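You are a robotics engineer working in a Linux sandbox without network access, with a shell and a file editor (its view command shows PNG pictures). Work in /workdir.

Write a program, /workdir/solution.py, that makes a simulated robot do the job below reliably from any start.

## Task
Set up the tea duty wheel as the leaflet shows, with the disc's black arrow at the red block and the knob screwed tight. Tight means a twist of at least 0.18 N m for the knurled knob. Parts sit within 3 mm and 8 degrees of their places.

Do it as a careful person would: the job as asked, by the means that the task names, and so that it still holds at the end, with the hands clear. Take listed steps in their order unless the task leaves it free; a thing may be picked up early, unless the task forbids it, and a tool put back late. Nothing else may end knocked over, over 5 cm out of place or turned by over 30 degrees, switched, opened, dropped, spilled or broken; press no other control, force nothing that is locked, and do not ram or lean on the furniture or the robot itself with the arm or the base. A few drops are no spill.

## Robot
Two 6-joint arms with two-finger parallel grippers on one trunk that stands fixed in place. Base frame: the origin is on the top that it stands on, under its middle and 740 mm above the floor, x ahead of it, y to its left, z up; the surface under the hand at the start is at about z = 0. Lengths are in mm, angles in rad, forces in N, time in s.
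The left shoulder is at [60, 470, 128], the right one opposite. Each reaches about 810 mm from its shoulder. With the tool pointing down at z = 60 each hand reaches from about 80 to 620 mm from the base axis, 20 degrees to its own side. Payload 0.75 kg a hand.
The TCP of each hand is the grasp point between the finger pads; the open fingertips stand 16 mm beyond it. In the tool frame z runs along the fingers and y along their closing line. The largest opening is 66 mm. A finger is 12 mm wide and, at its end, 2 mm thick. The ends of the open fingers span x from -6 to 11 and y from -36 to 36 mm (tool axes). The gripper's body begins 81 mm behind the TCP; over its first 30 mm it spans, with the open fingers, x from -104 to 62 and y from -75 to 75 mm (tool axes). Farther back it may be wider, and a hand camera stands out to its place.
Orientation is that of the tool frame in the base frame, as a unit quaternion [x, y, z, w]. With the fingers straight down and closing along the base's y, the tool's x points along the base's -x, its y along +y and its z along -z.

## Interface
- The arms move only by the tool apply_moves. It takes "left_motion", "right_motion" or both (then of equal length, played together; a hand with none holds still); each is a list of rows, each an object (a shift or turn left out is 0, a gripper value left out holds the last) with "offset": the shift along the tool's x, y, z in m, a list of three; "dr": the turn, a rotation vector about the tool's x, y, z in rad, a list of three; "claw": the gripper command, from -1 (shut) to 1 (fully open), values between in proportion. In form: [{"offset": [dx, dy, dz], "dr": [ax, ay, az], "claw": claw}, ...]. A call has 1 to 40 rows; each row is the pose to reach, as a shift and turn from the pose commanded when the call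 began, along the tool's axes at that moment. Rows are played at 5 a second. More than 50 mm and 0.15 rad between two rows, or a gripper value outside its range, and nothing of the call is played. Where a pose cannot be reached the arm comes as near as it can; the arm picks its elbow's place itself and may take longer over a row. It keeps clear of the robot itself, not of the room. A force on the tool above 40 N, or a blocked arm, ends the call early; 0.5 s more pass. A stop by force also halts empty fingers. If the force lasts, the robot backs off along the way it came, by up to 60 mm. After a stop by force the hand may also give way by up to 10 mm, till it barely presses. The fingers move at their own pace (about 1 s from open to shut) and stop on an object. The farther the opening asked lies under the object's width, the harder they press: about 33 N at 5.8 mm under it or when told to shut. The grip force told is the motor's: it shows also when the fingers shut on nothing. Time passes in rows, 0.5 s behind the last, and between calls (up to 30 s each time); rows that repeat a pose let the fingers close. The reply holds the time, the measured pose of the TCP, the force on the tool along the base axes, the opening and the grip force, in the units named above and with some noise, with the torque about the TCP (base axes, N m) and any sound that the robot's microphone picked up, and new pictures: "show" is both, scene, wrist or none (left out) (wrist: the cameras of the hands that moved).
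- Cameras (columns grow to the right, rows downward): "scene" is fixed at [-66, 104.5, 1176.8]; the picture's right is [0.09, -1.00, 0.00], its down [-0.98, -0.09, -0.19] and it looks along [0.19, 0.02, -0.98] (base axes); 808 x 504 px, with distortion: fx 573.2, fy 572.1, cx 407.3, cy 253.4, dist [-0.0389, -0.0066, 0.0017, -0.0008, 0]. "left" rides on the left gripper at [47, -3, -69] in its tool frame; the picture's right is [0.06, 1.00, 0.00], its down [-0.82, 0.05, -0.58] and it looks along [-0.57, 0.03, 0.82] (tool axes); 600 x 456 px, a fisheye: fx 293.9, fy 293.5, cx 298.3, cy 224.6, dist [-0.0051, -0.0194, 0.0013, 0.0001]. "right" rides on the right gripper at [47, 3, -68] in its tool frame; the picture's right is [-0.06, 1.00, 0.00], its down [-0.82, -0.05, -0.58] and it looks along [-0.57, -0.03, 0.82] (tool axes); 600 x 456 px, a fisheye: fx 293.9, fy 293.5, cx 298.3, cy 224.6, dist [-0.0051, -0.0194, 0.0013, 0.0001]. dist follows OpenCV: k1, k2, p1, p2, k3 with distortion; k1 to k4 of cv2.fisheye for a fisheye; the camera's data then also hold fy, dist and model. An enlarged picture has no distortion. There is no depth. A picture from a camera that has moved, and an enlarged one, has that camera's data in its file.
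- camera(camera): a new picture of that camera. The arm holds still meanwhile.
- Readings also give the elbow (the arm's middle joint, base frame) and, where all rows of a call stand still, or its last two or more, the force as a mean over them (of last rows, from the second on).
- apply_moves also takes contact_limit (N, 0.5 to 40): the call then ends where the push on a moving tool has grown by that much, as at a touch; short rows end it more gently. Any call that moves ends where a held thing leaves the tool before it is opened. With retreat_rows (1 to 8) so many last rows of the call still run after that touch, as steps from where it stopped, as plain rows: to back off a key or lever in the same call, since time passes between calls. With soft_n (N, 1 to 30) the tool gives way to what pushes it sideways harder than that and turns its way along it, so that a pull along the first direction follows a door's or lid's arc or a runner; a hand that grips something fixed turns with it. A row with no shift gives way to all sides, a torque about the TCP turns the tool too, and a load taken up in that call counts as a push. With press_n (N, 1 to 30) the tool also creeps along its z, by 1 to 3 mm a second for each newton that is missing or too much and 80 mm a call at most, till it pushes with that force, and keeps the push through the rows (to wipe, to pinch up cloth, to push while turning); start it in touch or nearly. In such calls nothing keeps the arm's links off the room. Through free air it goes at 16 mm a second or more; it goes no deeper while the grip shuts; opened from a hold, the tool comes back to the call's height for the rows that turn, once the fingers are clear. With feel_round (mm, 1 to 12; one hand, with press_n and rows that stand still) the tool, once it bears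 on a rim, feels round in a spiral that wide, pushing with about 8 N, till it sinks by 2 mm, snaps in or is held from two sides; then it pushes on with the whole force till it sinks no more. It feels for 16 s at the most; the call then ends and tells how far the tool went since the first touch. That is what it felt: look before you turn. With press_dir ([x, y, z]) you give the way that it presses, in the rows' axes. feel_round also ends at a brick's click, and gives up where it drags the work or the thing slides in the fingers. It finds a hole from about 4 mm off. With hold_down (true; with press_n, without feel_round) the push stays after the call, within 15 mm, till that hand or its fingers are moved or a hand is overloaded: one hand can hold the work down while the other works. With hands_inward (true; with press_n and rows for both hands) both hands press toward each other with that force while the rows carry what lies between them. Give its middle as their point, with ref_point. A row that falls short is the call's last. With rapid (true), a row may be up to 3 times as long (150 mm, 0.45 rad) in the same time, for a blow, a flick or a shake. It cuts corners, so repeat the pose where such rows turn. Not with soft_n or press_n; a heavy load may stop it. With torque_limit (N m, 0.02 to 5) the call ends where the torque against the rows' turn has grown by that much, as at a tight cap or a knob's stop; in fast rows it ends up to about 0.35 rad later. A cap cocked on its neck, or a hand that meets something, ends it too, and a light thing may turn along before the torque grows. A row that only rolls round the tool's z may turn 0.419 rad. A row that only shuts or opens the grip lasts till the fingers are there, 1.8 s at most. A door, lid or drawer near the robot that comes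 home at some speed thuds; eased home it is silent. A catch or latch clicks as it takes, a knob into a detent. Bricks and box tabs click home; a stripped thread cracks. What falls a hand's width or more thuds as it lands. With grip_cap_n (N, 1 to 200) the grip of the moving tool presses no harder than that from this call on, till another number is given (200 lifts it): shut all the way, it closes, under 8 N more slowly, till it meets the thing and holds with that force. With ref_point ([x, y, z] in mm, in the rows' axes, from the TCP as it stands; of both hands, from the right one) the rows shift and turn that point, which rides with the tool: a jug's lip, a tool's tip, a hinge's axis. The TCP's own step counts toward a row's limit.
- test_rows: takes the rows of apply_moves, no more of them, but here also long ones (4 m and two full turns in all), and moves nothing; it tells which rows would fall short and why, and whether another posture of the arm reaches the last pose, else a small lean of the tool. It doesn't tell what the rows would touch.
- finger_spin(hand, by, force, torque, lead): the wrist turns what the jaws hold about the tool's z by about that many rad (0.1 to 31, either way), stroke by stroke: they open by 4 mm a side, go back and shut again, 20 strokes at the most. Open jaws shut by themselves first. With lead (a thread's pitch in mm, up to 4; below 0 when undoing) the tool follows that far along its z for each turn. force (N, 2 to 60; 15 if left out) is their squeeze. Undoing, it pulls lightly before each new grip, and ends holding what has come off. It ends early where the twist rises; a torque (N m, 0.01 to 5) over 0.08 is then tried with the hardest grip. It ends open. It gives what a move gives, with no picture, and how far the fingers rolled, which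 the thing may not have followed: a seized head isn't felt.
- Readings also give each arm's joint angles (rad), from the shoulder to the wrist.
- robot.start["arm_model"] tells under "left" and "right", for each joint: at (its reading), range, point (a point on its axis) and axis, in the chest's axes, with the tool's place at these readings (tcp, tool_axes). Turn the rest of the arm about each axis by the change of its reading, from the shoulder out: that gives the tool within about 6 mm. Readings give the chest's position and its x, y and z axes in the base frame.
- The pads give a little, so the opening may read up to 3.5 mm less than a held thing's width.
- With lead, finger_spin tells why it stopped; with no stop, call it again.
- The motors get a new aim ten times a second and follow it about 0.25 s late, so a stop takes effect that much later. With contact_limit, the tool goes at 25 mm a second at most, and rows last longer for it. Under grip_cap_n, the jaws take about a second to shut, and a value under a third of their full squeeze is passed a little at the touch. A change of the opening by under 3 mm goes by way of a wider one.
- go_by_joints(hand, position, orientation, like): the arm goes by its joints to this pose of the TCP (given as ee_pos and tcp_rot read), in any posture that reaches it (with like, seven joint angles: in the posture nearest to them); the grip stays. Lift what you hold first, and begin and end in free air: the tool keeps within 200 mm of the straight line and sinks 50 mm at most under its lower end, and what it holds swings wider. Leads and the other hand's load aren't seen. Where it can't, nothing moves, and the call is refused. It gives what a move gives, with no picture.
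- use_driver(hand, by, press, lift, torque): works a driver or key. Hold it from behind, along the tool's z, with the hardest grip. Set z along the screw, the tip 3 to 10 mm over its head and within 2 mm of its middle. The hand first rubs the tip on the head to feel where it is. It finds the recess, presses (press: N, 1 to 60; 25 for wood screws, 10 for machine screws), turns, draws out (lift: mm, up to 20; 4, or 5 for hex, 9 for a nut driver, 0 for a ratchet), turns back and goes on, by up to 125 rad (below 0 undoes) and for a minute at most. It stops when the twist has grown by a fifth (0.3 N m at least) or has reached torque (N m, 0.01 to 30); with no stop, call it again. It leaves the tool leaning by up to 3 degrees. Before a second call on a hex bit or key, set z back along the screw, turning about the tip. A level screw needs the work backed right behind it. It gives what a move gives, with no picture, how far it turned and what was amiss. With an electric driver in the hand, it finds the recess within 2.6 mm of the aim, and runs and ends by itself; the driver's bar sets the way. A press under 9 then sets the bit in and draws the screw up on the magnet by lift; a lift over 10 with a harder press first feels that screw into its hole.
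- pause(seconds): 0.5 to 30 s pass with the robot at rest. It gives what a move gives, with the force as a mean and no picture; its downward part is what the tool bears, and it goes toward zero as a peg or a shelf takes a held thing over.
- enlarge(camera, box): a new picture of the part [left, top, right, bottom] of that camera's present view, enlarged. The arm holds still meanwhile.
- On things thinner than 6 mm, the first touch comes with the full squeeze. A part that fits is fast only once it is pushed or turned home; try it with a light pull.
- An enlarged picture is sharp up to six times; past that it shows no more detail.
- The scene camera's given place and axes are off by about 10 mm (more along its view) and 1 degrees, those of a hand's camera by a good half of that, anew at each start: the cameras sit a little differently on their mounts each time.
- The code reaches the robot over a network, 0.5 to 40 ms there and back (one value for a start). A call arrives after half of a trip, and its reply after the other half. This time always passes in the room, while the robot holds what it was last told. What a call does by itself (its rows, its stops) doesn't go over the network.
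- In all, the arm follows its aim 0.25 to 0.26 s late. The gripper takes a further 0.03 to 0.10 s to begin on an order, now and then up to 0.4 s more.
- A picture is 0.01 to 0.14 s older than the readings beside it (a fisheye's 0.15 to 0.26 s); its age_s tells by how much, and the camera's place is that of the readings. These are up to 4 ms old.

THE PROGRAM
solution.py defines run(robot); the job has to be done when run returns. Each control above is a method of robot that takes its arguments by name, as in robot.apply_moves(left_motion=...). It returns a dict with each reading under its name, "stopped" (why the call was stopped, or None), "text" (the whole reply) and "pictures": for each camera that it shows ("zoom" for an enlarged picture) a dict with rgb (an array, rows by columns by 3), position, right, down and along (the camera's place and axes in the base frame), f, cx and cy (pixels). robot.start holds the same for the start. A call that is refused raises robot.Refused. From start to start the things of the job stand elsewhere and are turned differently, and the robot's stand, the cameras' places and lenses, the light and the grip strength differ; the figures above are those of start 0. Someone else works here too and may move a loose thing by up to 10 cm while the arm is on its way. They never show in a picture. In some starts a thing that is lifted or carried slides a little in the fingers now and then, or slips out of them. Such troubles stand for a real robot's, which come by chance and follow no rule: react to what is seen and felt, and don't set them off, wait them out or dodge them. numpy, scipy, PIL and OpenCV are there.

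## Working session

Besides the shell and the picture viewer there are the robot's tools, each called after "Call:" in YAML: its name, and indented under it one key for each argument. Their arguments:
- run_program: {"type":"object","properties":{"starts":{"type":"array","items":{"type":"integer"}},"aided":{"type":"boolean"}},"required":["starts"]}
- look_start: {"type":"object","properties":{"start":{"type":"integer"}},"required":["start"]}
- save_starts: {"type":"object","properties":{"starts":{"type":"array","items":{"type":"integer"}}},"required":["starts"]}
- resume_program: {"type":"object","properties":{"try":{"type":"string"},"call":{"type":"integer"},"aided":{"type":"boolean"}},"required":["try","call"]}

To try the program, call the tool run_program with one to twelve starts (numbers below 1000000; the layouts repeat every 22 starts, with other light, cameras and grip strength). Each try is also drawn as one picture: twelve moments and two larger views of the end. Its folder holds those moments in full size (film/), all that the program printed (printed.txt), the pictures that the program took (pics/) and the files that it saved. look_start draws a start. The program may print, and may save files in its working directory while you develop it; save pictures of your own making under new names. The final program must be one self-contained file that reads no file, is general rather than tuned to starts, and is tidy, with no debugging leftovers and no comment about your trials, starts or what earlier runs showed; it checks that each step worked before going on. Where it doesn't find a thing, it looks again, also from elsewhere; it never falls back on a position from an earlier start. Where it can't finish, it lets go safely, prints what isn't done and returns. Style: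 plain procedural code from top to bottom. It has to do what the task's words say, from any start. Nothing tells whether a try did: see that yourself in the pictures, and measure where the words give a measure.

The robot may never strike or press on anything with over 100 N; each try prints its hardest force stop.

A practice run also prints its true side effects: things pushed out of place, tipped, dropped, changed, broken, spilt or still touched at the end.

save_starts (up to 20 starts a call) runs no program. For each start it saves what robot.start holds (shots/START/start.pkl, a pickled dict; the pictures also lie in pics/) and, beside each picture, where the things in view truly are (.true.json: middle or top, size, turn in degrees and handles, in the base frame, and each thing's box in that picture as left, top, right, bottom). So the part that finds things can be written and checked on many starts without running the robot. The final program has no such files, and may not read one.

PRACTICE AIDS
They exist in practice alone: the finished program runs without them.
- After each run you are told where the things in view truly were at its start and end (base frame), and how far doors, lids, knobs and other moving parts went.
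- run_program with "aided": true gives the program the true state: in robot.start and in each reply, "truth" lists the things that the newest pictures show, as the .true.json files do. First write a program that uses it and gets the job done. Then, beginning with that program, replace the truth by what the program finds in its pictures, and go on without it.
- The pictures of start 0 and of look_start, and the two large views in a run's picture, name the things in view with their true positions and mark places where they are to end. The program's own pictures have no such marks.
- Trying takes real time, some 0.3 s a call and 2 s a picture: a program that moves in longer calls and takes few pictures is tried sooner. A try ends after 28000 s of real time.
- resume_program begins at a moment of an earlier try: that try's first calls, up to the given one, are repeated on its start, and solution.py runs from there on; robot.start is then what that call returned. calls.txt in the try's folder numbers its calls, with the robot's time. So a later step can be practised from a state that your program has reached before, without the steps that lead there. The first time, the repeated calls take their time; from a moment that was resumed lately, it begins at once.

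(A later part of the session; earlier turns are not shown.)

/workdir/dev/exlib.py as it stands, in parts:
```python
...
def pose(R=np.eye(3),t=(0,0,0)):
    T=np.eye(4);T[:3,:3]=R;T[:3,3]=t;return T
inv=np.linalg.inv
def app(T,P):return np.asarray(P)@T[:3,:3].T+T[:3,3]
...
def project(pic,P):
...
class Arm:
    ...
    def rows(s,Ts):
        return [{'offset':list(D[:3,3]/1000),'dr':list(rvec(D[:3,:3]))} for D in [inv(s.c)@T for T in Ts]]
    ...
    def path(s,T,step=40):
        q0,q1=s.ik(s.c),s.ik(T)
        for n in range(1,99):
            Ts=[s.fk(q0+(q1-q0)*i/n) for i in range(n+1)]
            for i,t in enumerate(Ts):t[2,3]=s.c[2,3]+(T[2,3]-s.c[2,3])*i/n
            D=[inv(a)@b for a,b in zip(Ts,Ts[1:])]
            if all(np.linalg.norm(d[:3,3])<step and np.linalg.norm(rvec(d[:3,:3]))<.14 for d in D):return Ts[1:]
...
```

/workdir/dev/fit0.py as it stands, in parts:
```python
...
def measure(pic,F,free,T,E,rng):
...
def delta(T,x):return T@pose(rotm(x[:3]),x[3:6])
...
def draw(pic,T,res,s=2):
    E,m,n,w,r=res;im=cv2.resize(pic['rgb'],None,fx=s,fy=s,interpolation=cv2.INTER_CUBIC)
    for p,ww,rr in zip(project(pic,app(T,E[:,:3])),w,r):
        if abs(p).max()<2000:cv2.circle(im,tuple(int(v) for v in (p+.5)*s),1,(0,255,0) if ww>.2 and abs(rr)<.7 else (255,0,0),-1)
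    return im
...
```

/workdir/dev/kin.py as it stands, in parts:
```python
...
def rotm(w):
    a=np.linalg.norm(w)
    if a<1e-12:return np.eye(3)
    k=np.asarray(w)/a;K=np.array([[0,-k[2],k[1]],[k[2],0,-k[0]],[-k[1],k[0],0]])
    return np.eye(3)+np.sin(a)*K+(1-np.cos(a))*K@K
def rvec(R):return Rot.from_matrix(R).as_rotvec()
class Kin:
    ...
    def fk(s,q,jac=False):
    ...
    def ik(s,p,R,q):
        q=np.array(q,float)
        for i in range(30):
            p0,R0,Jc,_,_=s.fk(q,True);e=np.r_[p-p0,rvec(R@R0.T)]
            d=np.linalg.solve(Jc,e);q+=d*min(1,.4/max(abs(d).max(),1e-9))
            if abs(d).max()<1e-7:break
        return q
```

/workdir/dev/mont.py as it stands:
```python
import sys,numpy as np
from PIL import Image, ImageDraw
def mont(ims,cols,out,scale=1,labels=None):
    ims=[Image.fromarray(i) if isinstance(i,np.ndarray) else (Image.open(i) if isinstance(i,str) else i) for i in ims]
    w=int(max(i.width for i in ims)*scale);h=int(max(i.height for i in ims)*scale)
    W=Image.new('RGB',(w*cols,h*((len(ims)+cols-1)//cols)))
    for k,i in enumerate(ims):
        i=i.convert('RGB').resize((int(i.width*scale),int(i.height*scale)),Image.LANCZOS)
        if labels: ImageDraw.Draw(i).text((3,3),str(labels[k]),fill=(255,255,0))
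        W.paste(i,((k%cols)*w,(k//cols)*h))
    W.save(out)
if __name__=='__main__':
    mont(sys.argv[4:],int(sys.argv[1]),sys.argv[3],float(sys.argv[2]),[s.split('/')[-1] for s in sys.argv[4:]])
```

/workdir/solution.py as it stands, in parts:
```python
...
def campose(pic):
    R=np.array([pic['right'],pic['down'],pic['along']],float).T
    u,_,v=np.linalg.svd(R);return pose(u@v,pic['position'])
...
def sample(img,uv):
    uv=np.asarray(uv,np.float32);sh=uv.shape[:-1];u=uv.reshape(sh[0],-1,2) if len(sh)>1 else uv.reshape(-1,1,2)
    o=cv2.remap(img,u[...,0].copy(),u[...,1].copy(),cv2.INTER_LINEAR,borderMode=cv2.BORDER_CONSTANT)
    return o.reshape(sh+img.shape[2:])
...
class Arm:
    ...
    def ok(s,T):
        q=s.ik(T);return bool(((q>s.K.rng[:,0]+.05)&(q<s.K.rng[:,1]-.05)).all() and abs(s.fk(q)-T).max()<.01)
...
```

```bash
cd /workdir
cat > /tmp/t3.py <<'E'
import pickle,sys,glob,numpy as np
sys.path.insert(0,'dev')
from fit0 import *
from kin import *
from mont import *
from scipy.optimize import least_squares
np.set_printoptions(precision=3,suppress=True,linewidth=200)
D=pickle.load(open('dev/calobs.pkl','rb'))
def fing(g,w):
    xa,xc,zt,sx,sy,fx,fy,dy=g;E=[]
    for s in(1,-1):
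        B=np.array([xa,s*(w/2+dy),zt]);C=np.array([xc,s*(w/2+dy),zt])
        def line(a,d,t0,t1,n,out):
            t=np.linspace(t0,t1,n);d=np.array(d,float);E.append(np.hstack([a+t[:,None]*d,np.tile(d/np.linalg.norm(d),(n,1)),np.tile(out,(n,1)),np.zeros((n,1))]))
        line(B,C-B,.2,.8,12,[0,s,0])
        line(C,[sx,s*sy,-1],4,45,20,[0,s,0])
        line(B,[fx,s*fy,-1],4,22,16,[-1,0,0])
    return np.vstack(E)
def kin(d):
    K=Kin(d['model']);O=d['obs'];M0=inv(O[0]['T'])@O[0]['cam'];sig=np.r_[[.05]*6,[.008]*3,[6]*3,[.01]]
    def f(x):
        M=M0@pose(rotm(x[6:9]),x[9:12]);B=pose(t=[0,0,2])@d['B']@pose(rotm([0,0,x[12]]));r=[]
        for o in O:
            p,R=K.fk(o['q']+x[:6]);E=inv(B)@pose(R,p)@M@o['Tcb'];r.append(np.r_[np.degrees(rvec(E[:3,:3]))/.15,E[:3,3]/.4])
        return np.r_[np.ravel(r),x/sig]
    s=least_squares(f,np.zeros(13),x_scale=sig,loss='soft_l1');return M0,M0@pose(rotm(s.x[6:9]),s.x[9:12])
S=[]
for key,d in D.items():
    if key==('runs/008_start19','right'):continue
    A=[l for l in pickle.load(open(key[0]+'/log.pkl','rb')) if l['kind']=='pic' and l['h']==key[1]]
    M0,M=kin(d);p=dict(A[0]['pic']);p['rgb']=np.mean([l['pic']['rgb'] for l in A if l['tag'] in('cal','survey')],0).astype(np.uint8)
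    pics=[(p,66)]+[(l['pic'],l['width']) for l in A if l['tag']=='clawz' or (l['tag']=='claw' and 20<l['width']<40)]
    S.append(dict(key=key,M0=M0,Mk=M,T=inv(M),pics=pics))
g=np.array([5,-5,16,-.05,0,.2,.45,0.])
for rep,rng in enumerate([14,10,6,4,3,2]):
    for s in S:
        s['m']=[measure(p,[-np.sqrt(p['rgb'].astype(np.float32).sum(2))/8],np.ones(p['rgb'].shape[:2],np.float32),s['T'],fing(g,w)*[1,1,1,1,1,1,-1,-1,-1,1],rng*p['f']/294) for p,w in s['pics']]
    def f(x):
        o=[]
        for k,s in enumerate(S):
            T=delta(s['T'],x[8+6*k:14+6*k])
            for (p,w),(m,n,ww) in zip(s['pics'],s['m']):o.append(((project(p,app(T,fing(x[:8],w)[:,:3]))-m)*n).sum(1)*np.sqrt(ww)/(rng/4))
            E=s['Mk']@T;o.append(np.r_[rvec(E[:3,:3])/[.002,.002,.008],E[:3,3]/[.5,.5,1.5]])
        return np.concatenate(o)
    r=least_squares(f,np.r_[g,np.zeros(6*len(S))],loss='cauchy',x_scale='jac',max_nfev=8);g=r.x[:8];print(g,r.cost)
    for k,s in enumerate(S):s['T']=delta(s['T'],r.x[8+6*k:14+6*k])
for s in S:
    E=s['Mk']@s['T'];print(s['key'],np.degrees(rvec(E[:3,:3])),E[:3,3],inv(s['T'])[:3,3]-s['M0'][:3,3])
ims=[]
for s in S[:2]:
    for (p,w),(m,n,ww) in zip(s['pics'],s['m']):
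        E=fing(g,w);ims.append(draw(p,s['T'],(E,m,n,ww,((project(p,app(s['T'],E[:,:3]))-m)*n).sum(1)),1)[100:456])
mont(ims,3,'/tmp/a.png',.9)
E
python3 /tmp/t3.py
```

```text
[ 8.232 -3.982 16.688 -0.128 -0.001  0.18   0.391  0.605] 684.6274980649284
[ 7.766 -2.856 17.402 -0.271  0.057  0.198  0.47   0.791] 131.04449391377148
[ 8.761 -1.801 16.218 -0.351  0.097  0.169  0.547  0.084] 130.73651818362106
[ 8.776 -1.787 16.184 -0.359  0.101  0.169  0.545  0.072] 230.67534482802586
[ 8.773 -1.785 16.183 -0.358  0.101  0.17   0.543  0.071] 356.9048774785117
[ 8.761 -1.79  16.199 -0.356  0.1    0.171  0.541  0.076] 641.0998148827598
('runs/007_start0', 'left') [-0.031 -0.135  0.104] [-0.065  0.447 -0.186] [-8.507  1.447  6.706]
('runs/007_start0', 'right') [-0.319 -0.011 -0.065] [ 0.031  0.154 -0.108] [-5.295 -0.974 -0.357]
('runs/008_start11', 'left') [ 0.091 -0.048  0.013] [0.031 0.469 0.424] [ 1.443 -0.531  2.145]
('runs/008_start11', 'right') [-0.319  0.034 -0.149] [0.067 0.014 0.29 ] [  7.188  -1.167 -12.985]
('runs/008_start14', 'left') [-0.116 -0.048 -0.118] [-0.153 -0.152 -0.696] [ 0.286  4.58  -4.129]
('runs/008_start14', 'right') [-0.223  0.023 -0.508] [0.045 0.328 0.098] [-3.495  1.023 -2.425]
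('runs/008_start19', 'left') [0.062 0.017 0.569] [-0.06   0.282  0.434] [1.462 2.295 7.864]
('runs/008_start31', 'left') [-0.066 -0.071 -0.382] [ 0.307 -0.122 -0.249] [-1.582  0.238 -1.468]
('runs/008_start31', 'right') [-0.291  0.028 -0.252] [-0.018  0.129  0.244] [-5.51   0.99   3.036]
('runs/008_start4', 'left') [ 0.088  0.023 -0.32 ] [-0.001  0.418 -0.088] [0.768 1.605 1.989]
('runs/008_start4', 'right') [-0.348 -0.012  0.132] [-0.148  0.08   0.255] [ -0.23   -6.542 -11.511]
('runs/008_start6', 'left') [-0.019 -0.049  0.028] [ 0.137  0.045 -0.188] [-0.042  3.042 12.199]
('runs/008_start6', 'right') [-0.25   0.119 -0.175] [-0.001  0.081 -0.18 ] [ 1.317  3.042 -2.542]
('runs/008_start8', 'left') [-0.056  0.011  0.628] [-0.228  0.231  0.438] [ 3.663 -0.565 -1.237]
('runs/008_start8', 'right') [-0.232  0.07  -0.096] [ 0.085  0.238 -0.618] [ 2.349  2.793 -0.973]
```

View /tmp/a.png

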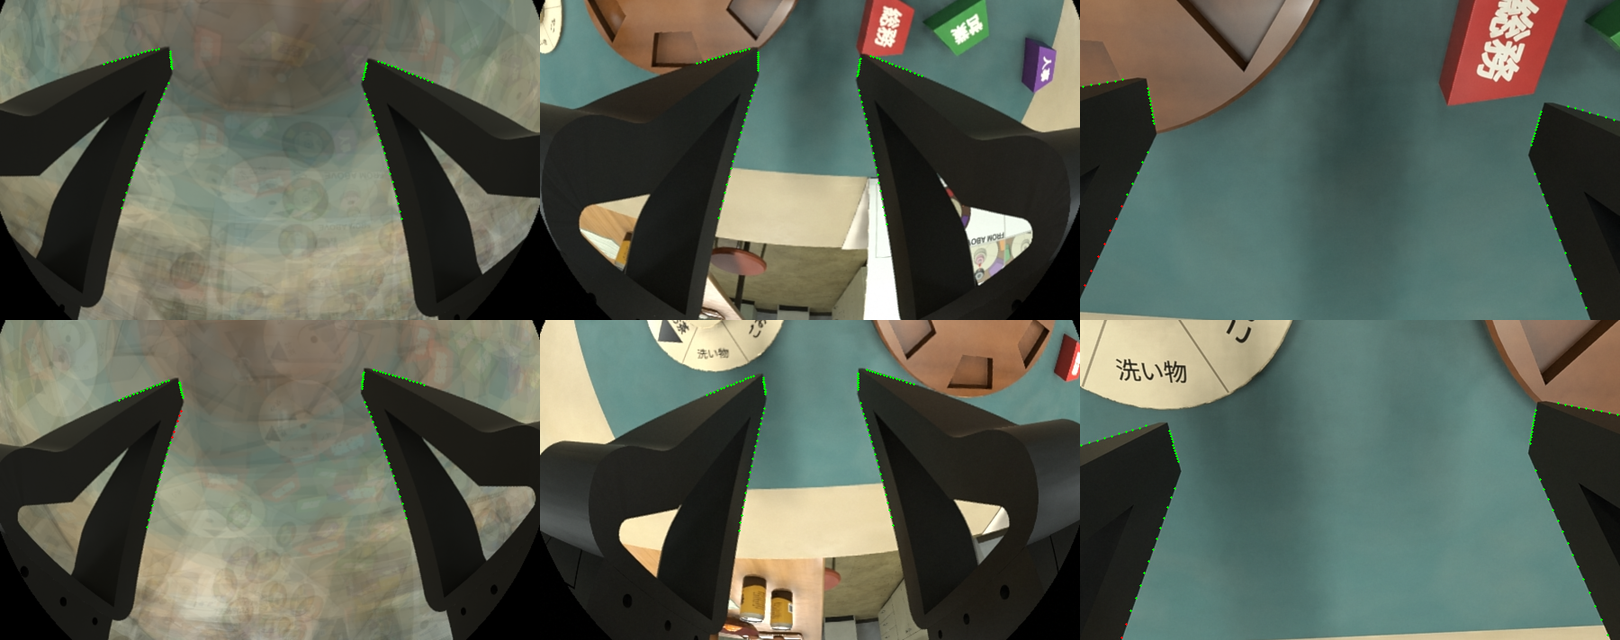

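```bash
cd /workdir
python3 -c "
import pickle,sys,cv2,glob
sys.path.insert(0,'dev')
from mont import *
ims=[]
for tag in ['knurled zoom','black zoom','pink zoom']:
  for s in ['runs/007_start0']+sorted(glob.glob('runs/008*')):
    L=[l for l in pickle.load(open(f'{s}/log.pkl','rb')) if l['kind']=='pic' and l['tag']==tag]
    ims.append(L[0]['pic']['rgb'][130:470,130:470] if L else np.zeros((340,340,3),'uint8'))
mont(ims,8,'/tmp/a.png',.68)
ims=[]
for s in ['runs/007_start0']+sorted(glob.glob('runs/008*')):
    L=[l for l in pickle.load(open(f'{s}/log.pkl','rb')) if l['kind']=='pic' and l['tag']=='survey']
    ims.append(L[5]['pic']['rgb'][:200])
mont(ims,3,'/tmp/b.png',1)
"
```

```text
(no output)
```

View /tmp/a.png

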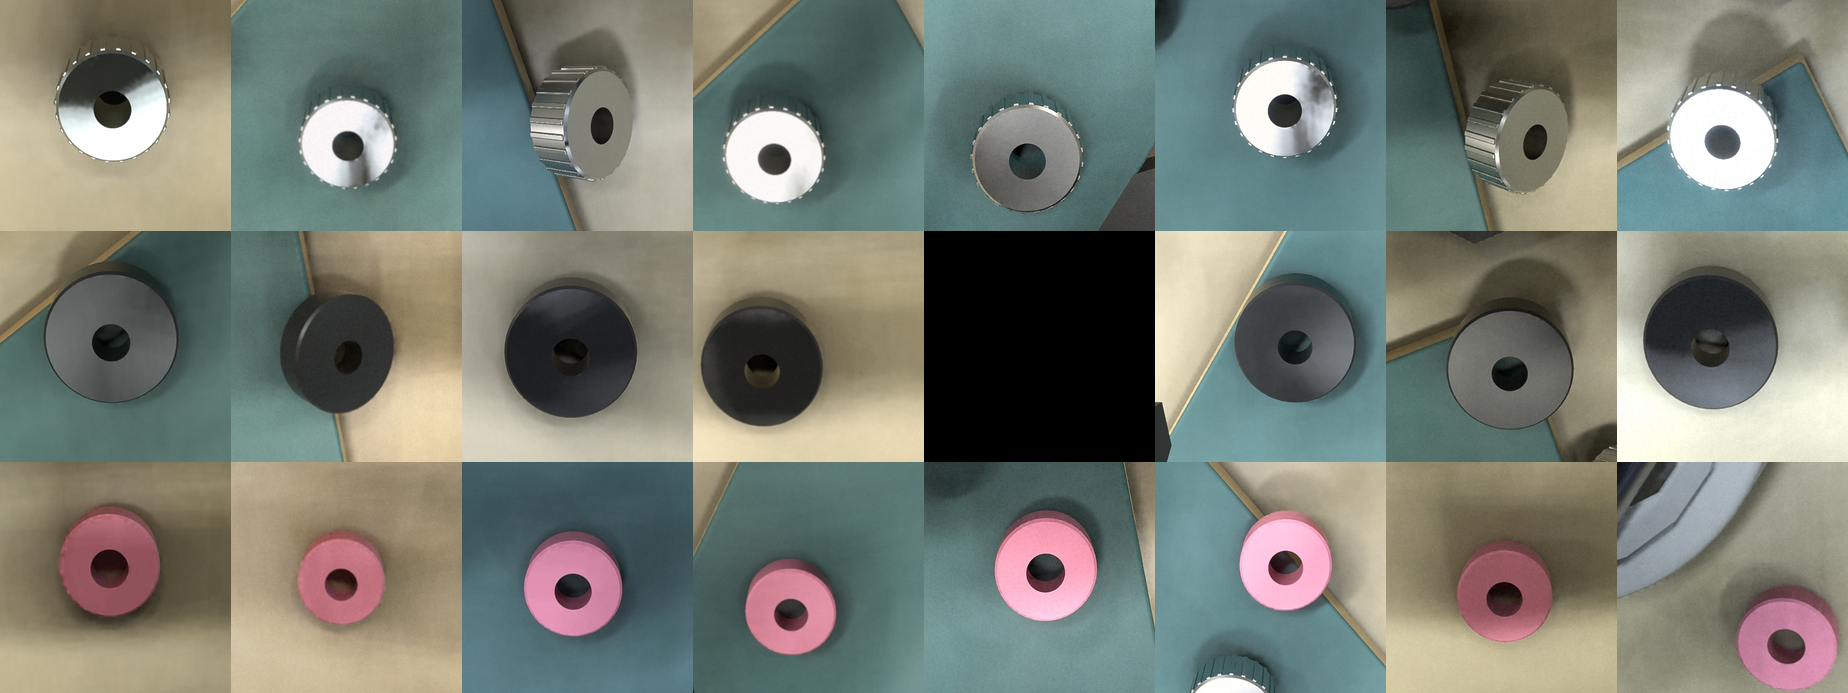

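View /tmp/b.png

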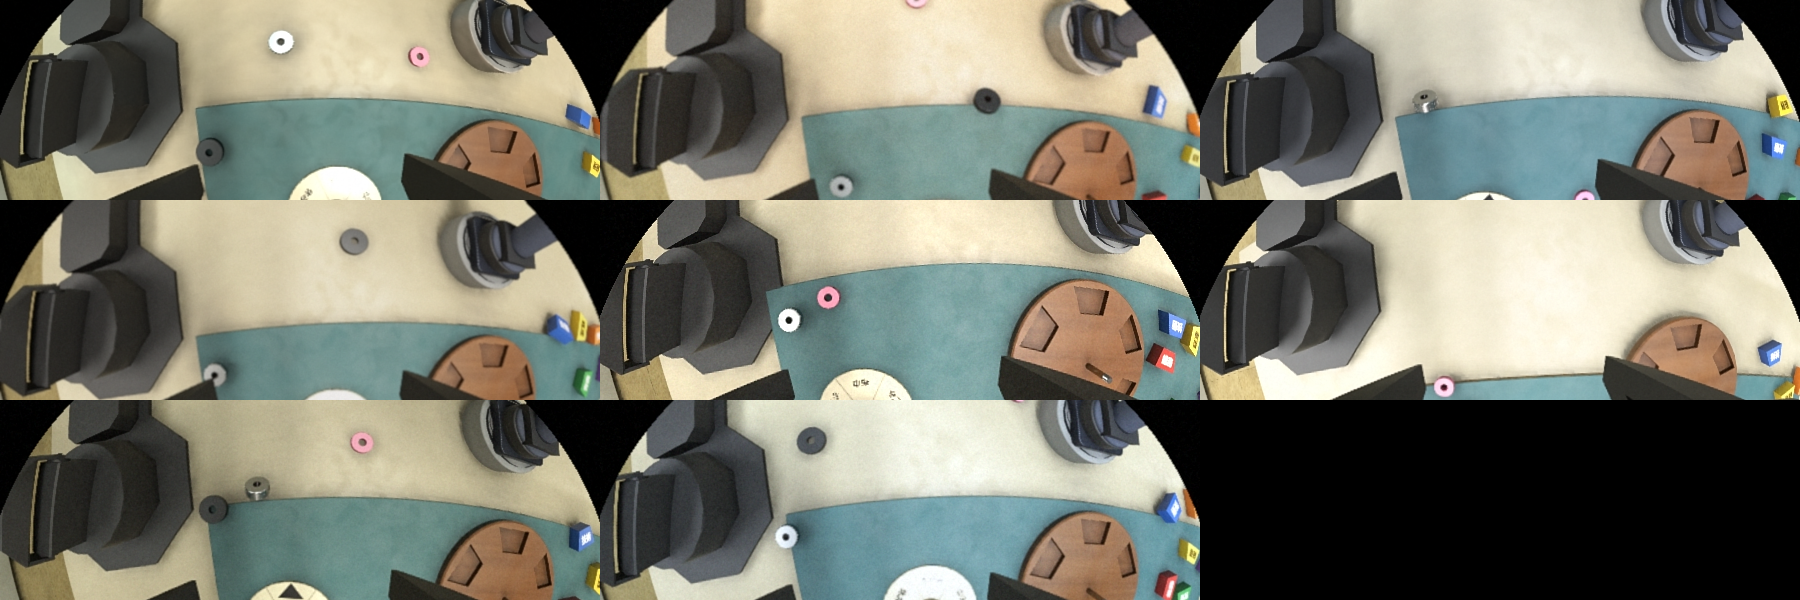

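```bash
cd /workdir; cat > /tmp/t4.py <<'E'
import pickle,sys,glob,numpy as np
sys.path.insert(0,'dev')
from kin import *
np.set_printoptions(precision=1,suppress=True,linewidth=200)
for d in sorted(glob.glob('runs/008_*'))[:4]:
    A=pickle.load(open(d+'/log.pkl','rb'))
    for h in ['left','right']:
        K=Kin(A[0]['start']['arm_model'][h])
        M=[l for l in A if l['kind']=='move' and l['h']==h];rows=[]
        for a,b in zip(M,M[1:]):
            if any('out of reach' in k for k in b['r']):break
            p,R,Jc,P,Ax=K.fk(b['q'],True)
            if abs(b['qc']-a['qc']).max()>1e-6 and any('mean' in k for k in b['r']):rows.append((b['qc']-b['q'],b['qc']-a['qc'],np.hypot(*(P[4]-P[0])[:2])/1000))
        s=d[9:]+h[0]+' %d'%len(rows)
        for j in range(6):
            R=[(l[j]*1e3,np.sign(dq[j]),r) for l,dq,r in rows if abs(dq[j])>.08]
            if len(R)<4: s+=' | -';continue
            R=np.array(R);X=np.c_[np.ones(len(R)),R[:,1]]
            if j in(1,2):X=np.c_[X,R[:,2]-.4,R[:,1]*(R[:,2]-.4)]
            c=np.linalg.lstsq(X,R[:,0],rcond=None)[0];s+=f' | {c} {np.std(R[:,0]-X@c):.1f}'
        print(s)
E
python3 /tmp/t4.py
```

```text
start11l 25 | [-2.  0.] 1.9 | [ -9.4  11.9 -56.   32.2] 3.8 | [  1.    8.2  39.8 -15.9] 4.5 | [8.6 2.3] 1.4 | [0.3 3.2] 3.6 | [-4.8  2.9] 3.8
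start11r 10 | [1.5 1.7] 3.6 | [ -0.5  10.4 -75.5  18. ] 6.5 | [ -6.9   6.3  78.3 -65.7] 12.0 | [ 0.8 -0.2] 3.6 | [ 0.1 -1.9] 7.2 | [3.  6.2] 4.3
start14l 25 | [-2.4  0.2] 4.7 | [ -8.3   9.1 -53.8  26.2] 3.7 | [  1.3   2.1  21.4 -20. ] 6.0 | [10.2  2.5] 3.6 | [ 0.7 -0.1] 5.5 | [-3.1  3.1] 5.3
start14r 10 | [0.6 1. ] 3.3 | [ -0.8  13.9 -11.3  46. ] 6.7 | [ -2.4   9.2 -55.7  43.2] 12.9 | [3.9 1.5] 4.1 | [2.5 7. ] 10.0 | [0.2 2.1] 4.7
start19l 21 | [-2.4  1.6] 3.2 | [-10.   12.1 -57.9  26.5] 3.0 | [ 1.2  7.4 23.8 -8.8] 2.6 | [6.7 2.5] 2.2 | [-2.7  1.6] 3.2 | [-3.5  1.8] 3.8
start19r 10 | [-3.4 -1.3] 4.3 | [ -12.6   14.4 -147.1  -57.2] 10.2 | [  -0.4    5.3  140.2 -126.1] 15.5 | [13.2  3. ] 2.6 | [-9.  -3.3] 11.0 | [-4.7  2.4] 5.8
start31l 22 | [-0.4 -0. ] 2.2 | [ -5.7   9.2 -56.5  30. ] 7.5 | [ -1.5   7.2  32.8 -36.8] 13.0 | [7.1 1.6] 1.7 | [-2.8 -0. ] 8.3 | [-2.1  3.4] 3.0
start31r 18 | [-4.9 -0.1] 4.0 | [-11.5  10.8 -56.4  32.1] 2.7 | [-3.6  3.9 -7.  12.8] 4.5 | [15.1  0.7] 4.0 | [2.  2.1] 3.2 | [-7.2  4.6] 3.8
```

```bash
cd /workdir
cat > /tmp/t5.py <<'E'
import pickle,sys,glob,numpy as np,json
sys.path.insert(0,'dev')
from fit0 import *
from mont import *
np.set_printoptions(precision=2,suppress=True,linewidth=200)
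cv=[np.full((700,800,3),255,np.uint8) for _ in range(2)]
COL=dict(red=(255,0,0),yellow=(220,200,0),green=(0,160,0),blue=(0,0,255),purple=(130,0,200),orange=(255,130,0),pink=(255,130,200),wheel=(100,60,20),duty=(150,150,150),board=(0,160,160),table=(0,0,0))
rs=np.random.RandomState(0)
def chroma(c):
    c=np.log(c+8.);return np.stack([c[...,0]-c[...,1],c[...,2]-c[...,1]],-1)
for d in ['runs/007_start0']+sorted(glob.glob('runs/008_*')):
    A=pickle.load(open(d+'/log.pkl','rb'));TR={t['name'].split()[0]:t for t in A[0]['start']['truth']}
    for h in['left','right']:
        P=[l for l in A if l['kind']=='pic' and l['h']==h];b=np.array(TR['wheel']['centre'])*[1,1,0]
        def px(l,W):
            uv=project(l['pic'],app(inv(campose(l['pic'])),W));ok=(uv[:,0]>60)&(uv[:,0]<540)&(uv[:,1]>1)&(uv[:,1]<(150 if l['box'] is None else 599))
            return sample(cv2.GaussianBlur(l['pic']['rgb'],(0,0),1),uv[ok]).astype(float) if ok.any() else np.zeros((0,3))
        S={k:[] for k in COL}
        for l in P:
            if l['tag']=='survey':
                sg=1 if h=='left' else -1
                S['board'].append(px(l,np.c_[rs.uniform(220,420,100),sg*rs.uniform(0,330,100),np.full(100,10)]))
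                S['table'].append(px(l,np.c_[rs.uniform(-50,50,60),sg*rs.uniform(100,300,60),np.full(60,0)]))
            if l['tag']=='cal':S['wheel'].append(px(l,b+np.c_[rs.uniform(-60,60,(10,2)),np.full(10,26)]))
            n=l['tag'].split()[0]
            if n in COL and ('zoom' in l['tag'] or 'far' in l['tag']):
                k=5 if n=='pink' else 12;S[n].append(px(l,np.array(TR[n]['centre'])+np.c_[rs.uniform(-k,k,(60,2)),np.full(60,k)]))
        B=np.median(np.vstack(S['board']),0);T=np.median(np.vstack(S['table']),0);print(d[9:],h,B,T,chroma(B),chroma(T),chroma(B)-chroma(T))
        for im,ref in zip(cv,[np.zeros(2),chroma(B)-[-.35,0]]):
            for n in COL:
                if S[n]:
                    for c in chroma(np.vstack(S[n]))-ref:cv2.circle(im,(int(300+c[0]*250),int(330-c[1]*230)),1,COL[n],-1)
for im in cv:
    for k in np.arange(-1.5,2.1,.5):cv2.line(im,(int(300+k*250),0),(int(300+k*250),700),(200,200,200) if k else (90,90,90));cv2.line(im,(0,int(330-k*230)),(800,int(330-k*230)),(200,200,200) if k else (90,90,90))
mont(cv,2,'/tmp/a.png')
E
python3 /tmp/t5.py
```

```text
start0 left [ 98. 119. 109.] [195. 185. 156.] [-0.18 -0.08] [ 0.05 -0.16] [-0.23  0.08]
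start0 right [108. 138. 131.] [224. 211. 174.] [-0.23 -0.05] [ 0.06 -0.19] [-0.29  0.14]
start11 left [113. 135. 127.] [224. 214. 182.] [-0.17 -0.06] [ 0.04 -0.16] [-0.21  0.1 ]
start11 right [122. 156. 158.] [243.5 228.5 194. ] [-0.23  0.01] [ 0.06 -0.16] [-0.29  0.17]
start14 left [ 83. 106. 110.] [203.5 194.  180. ] [-0.23  0.03] [ 0.05 -0.07] [-0.27  0.11]
start14 right [111. 145. 155.] [222. 217. 197.] [-0.25  0.06] [ 0.02 -0.09] [-0.27  0.16]
start19 left [117. 141. 135.] [224. 216. 186.] [-0.18 -0.04] [ 0.04 -0.14] [-0.21  0.1 ]
start19 right [128.  154.5 150.5] [215. 204. 171.] [-0.18 -0.02] [ 0.05 -0.17] [-0.23  0.14]
start31 left [104.5 137.  139. ] [217. 212. 186.] [-0.25  0.01] [ 0.02 -0.13] [-0.28  0.14]
start31 right [136. 173. 172.] [247.  233.5 200.5] [-0.23 -0.01] [ 0.05 -0.15] [-0.28  0.14]
start4 left [114. 154. 151.] [239. 249. 229.] [-0.28 -0.02] [-0.04 -0.08] [-0.24  0.06]
start4 right [127.  162.5 166. ] [245. 237. 212.] [-0.23  0.02] [ 0.03 -0.11] [-0.27  0.13]
start6 left [ 92. 114. 109.] [184. 189. 166.] [-0.2  -0.04] [-0.03 -0.12] [-0.17  0.08]
start6 right [115. 145. 138.] [194.  184.5 151.5] [-0.22 -0.05] [ 0.05 -0.19] [-0.27  0.14]
start8 left [116. 148. 151.] [255. 253. 232.] [-0.23  0.02] [ 0.01 -0.08] [-0.24  0.1 ]
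start8 right [124.  167.5 177.5] [237.5 239.5 221.5] [-0.28  0.06] [-0.01 -0.08] [-0.28  0.13]
```

View /tmp/a.png

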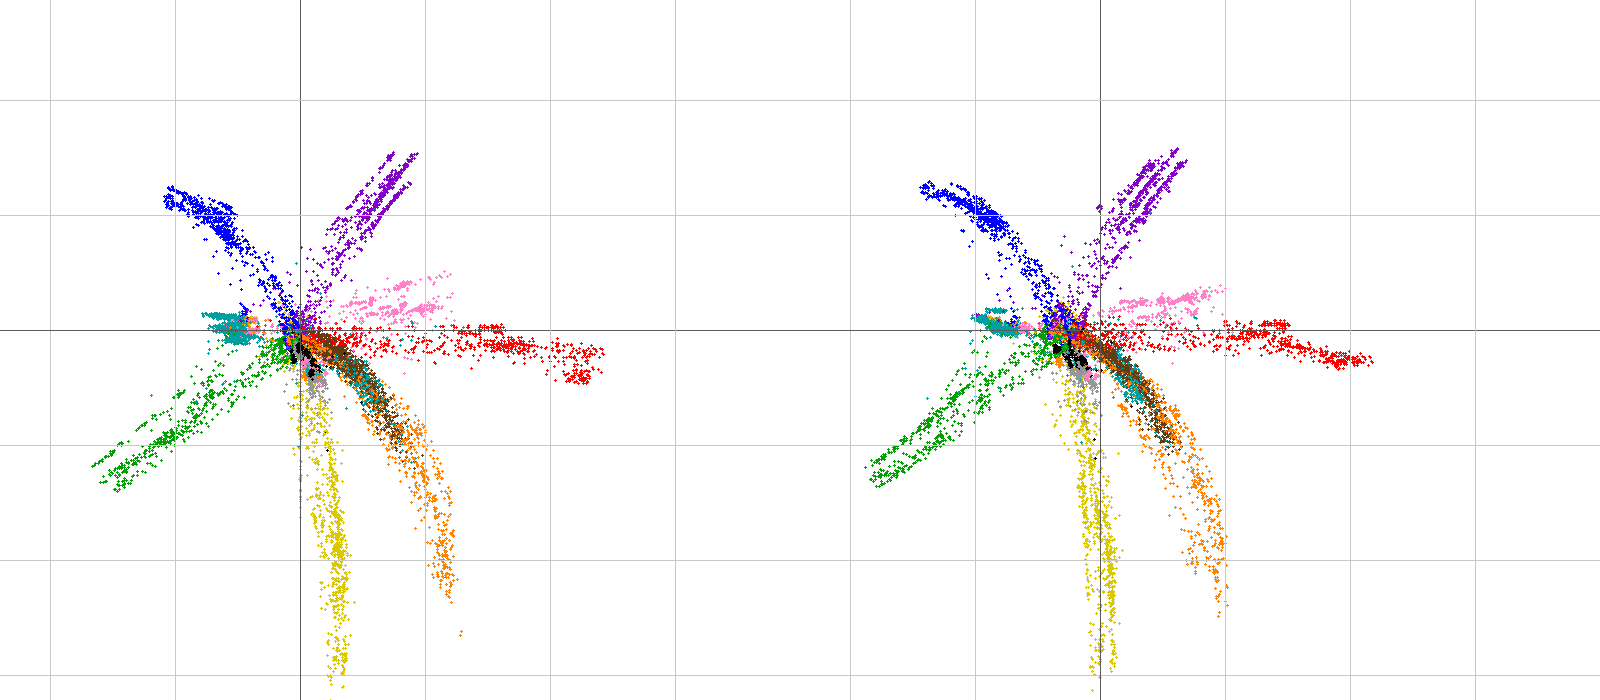

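```bash
cd /workdir
cat > /tmp/t4.py <<'E'
import pickle,sys,glob,numpy as np
sys.path.insert(0,'dev')
from kin import *
from vis import *
from scipy.optimize import least_squares
np.set_printoptions(precision=2,suppress=True,linewidth=200)
for d in sorted(glob.glob('runs/008_*')):
    A=pickle.load(open(d+'/log.pkl','rb'));st=A[0]['start']
    for h in ['left']:
        K=Kin(st['arm_model'][h]);T0=pose(Rot.from_quat(st[h+'_tcp_rot']).as_matrix(),st[h+'_ee_pos'])
        M=[l for l in A if l['kind']=='move' and l['h']==h];rows=[]
        for b in M:
            if any('out of reach' in k for k in b['r']):break
            if h+'_mean force' in b['r']:
                Jc=K.fk(b['q'],True)[2];r=b['r']
                rows.append((b,Jc[:3].T@np.array(r[h+'_ft_force'])/1000+Jc[3:].T@np.array(r[h+'_wrist_torque'])))
        def f(x):
            X=T0@pose(rotm(x[:3]),x[3:6])@inv(T0);o=[]
            for b,tau in rows:
                c=X@b['c'];o.append((K.ik(c[:3,3],c[:3,:3],b['qc'])-b['q'])*1e3+x[6:12]*tau-x[12:14]@np.eye(6)[1:3]*np.hypot(*(b['c'][:2,3]-[60,470]))/400)
            return np.ravel(o)
        s=least_squares(f,np.zeros(14),x_scale=[.01]*3+[1]*11,max_nfev=6)
        T1=T0@pose(rotm(s.x[:3]),s.x[3:6])
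        print(d[9:],len(rows),'cmd0 quat',Rot.from_matrix(T1[:3,:3]).as_quat()*100,'dp',s.x[3:6],'mrad/Nm',s.x[6:12],s.x[12:],'res',f(s.x).reshape(-1,6).std(0))
print({k:v for k,v in rows[-1][0]['r'].items() if 'mean' in k})
E
python3 /tmp/t4.py
```

```text
start11 30 cmd0 quat [  0.1  100.     0.17  -0.12] dp [-0.17 -0.16 -3.26] mrad/Nm [ 1.99 -1.49  3.16  3.98 -0.93 19.24] [-10.63  -3.15] res [ 1.91 10.49  4.97  2.43  3.9   3.93]
start14 30 cmd0 quat [  0.21 100.    -0.07   0.08] dp [-0.11 -0.37 -5.29] mrad/Nm [  2.72   0.72   1.63   8.98   0.36 -14.77] [-13.01  -5.9 ] res [3.96 9.29 7.18 2.99 5.05 4.31]
start19 26 cmd0 quat [  0.12 100.     0.51  -0.07] dp [ 0.03 -0.26 -2.55] mrad/Nm [  1.68  -1.92   2.85   9.18  -0.26 -13.84] [-9.42 -2.04] res [ 3.16 11.08  3.82  2.3   3.06  3.56]
start31 28 cmd0 quat [  0.18 100.    -0.    -0.07] dp [ 0.35  0.34 -5.47] mrad/Nm [-2.51 -3.95  4.02  5.97 -2.19 16.29] [-11.32  -8.68] res [ 2.75 10.47  8.21  2.2   5.56  4.36]
start4 30 cmd0 quat [  0.08 100.     0.28  -0.05] dp [-0.38  0.5  -2.64] mrad/Nm [ 3.09  2.31  1.94  8.56  0.61 19.93] [-7.68 -3.67] res [ 3.88 10.65  5.85  2.69  5.75  5.21]
start6 30 cmd0 quat [  0.17 100.     0.41  -0.11] dp [ 0.17 -0.32 -3.3 ] mrad/Nm [ 1.71  0.08  3.55  6.28 -1.51 20.51] [-8.34 -3.96] res [ 2.9  10.53  6.07  2.32  4.59  4.61]
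start8 30 cmd0 quat [  0.15 100.     0.32  -0.02] dp [-0.69  0.12 -2.9 ] mrad/Nm [ 3.37  0.3   3.36  9.73 -1.13 19.23] [-8.38 -3.09] res [ 3.15 10.7   3.96  2.44  3.65  4.98]
{'left_mean force': [-2.66, 1.18, -2.76], 'right_mean force': [0.6, 0.2, 0.15]}
```

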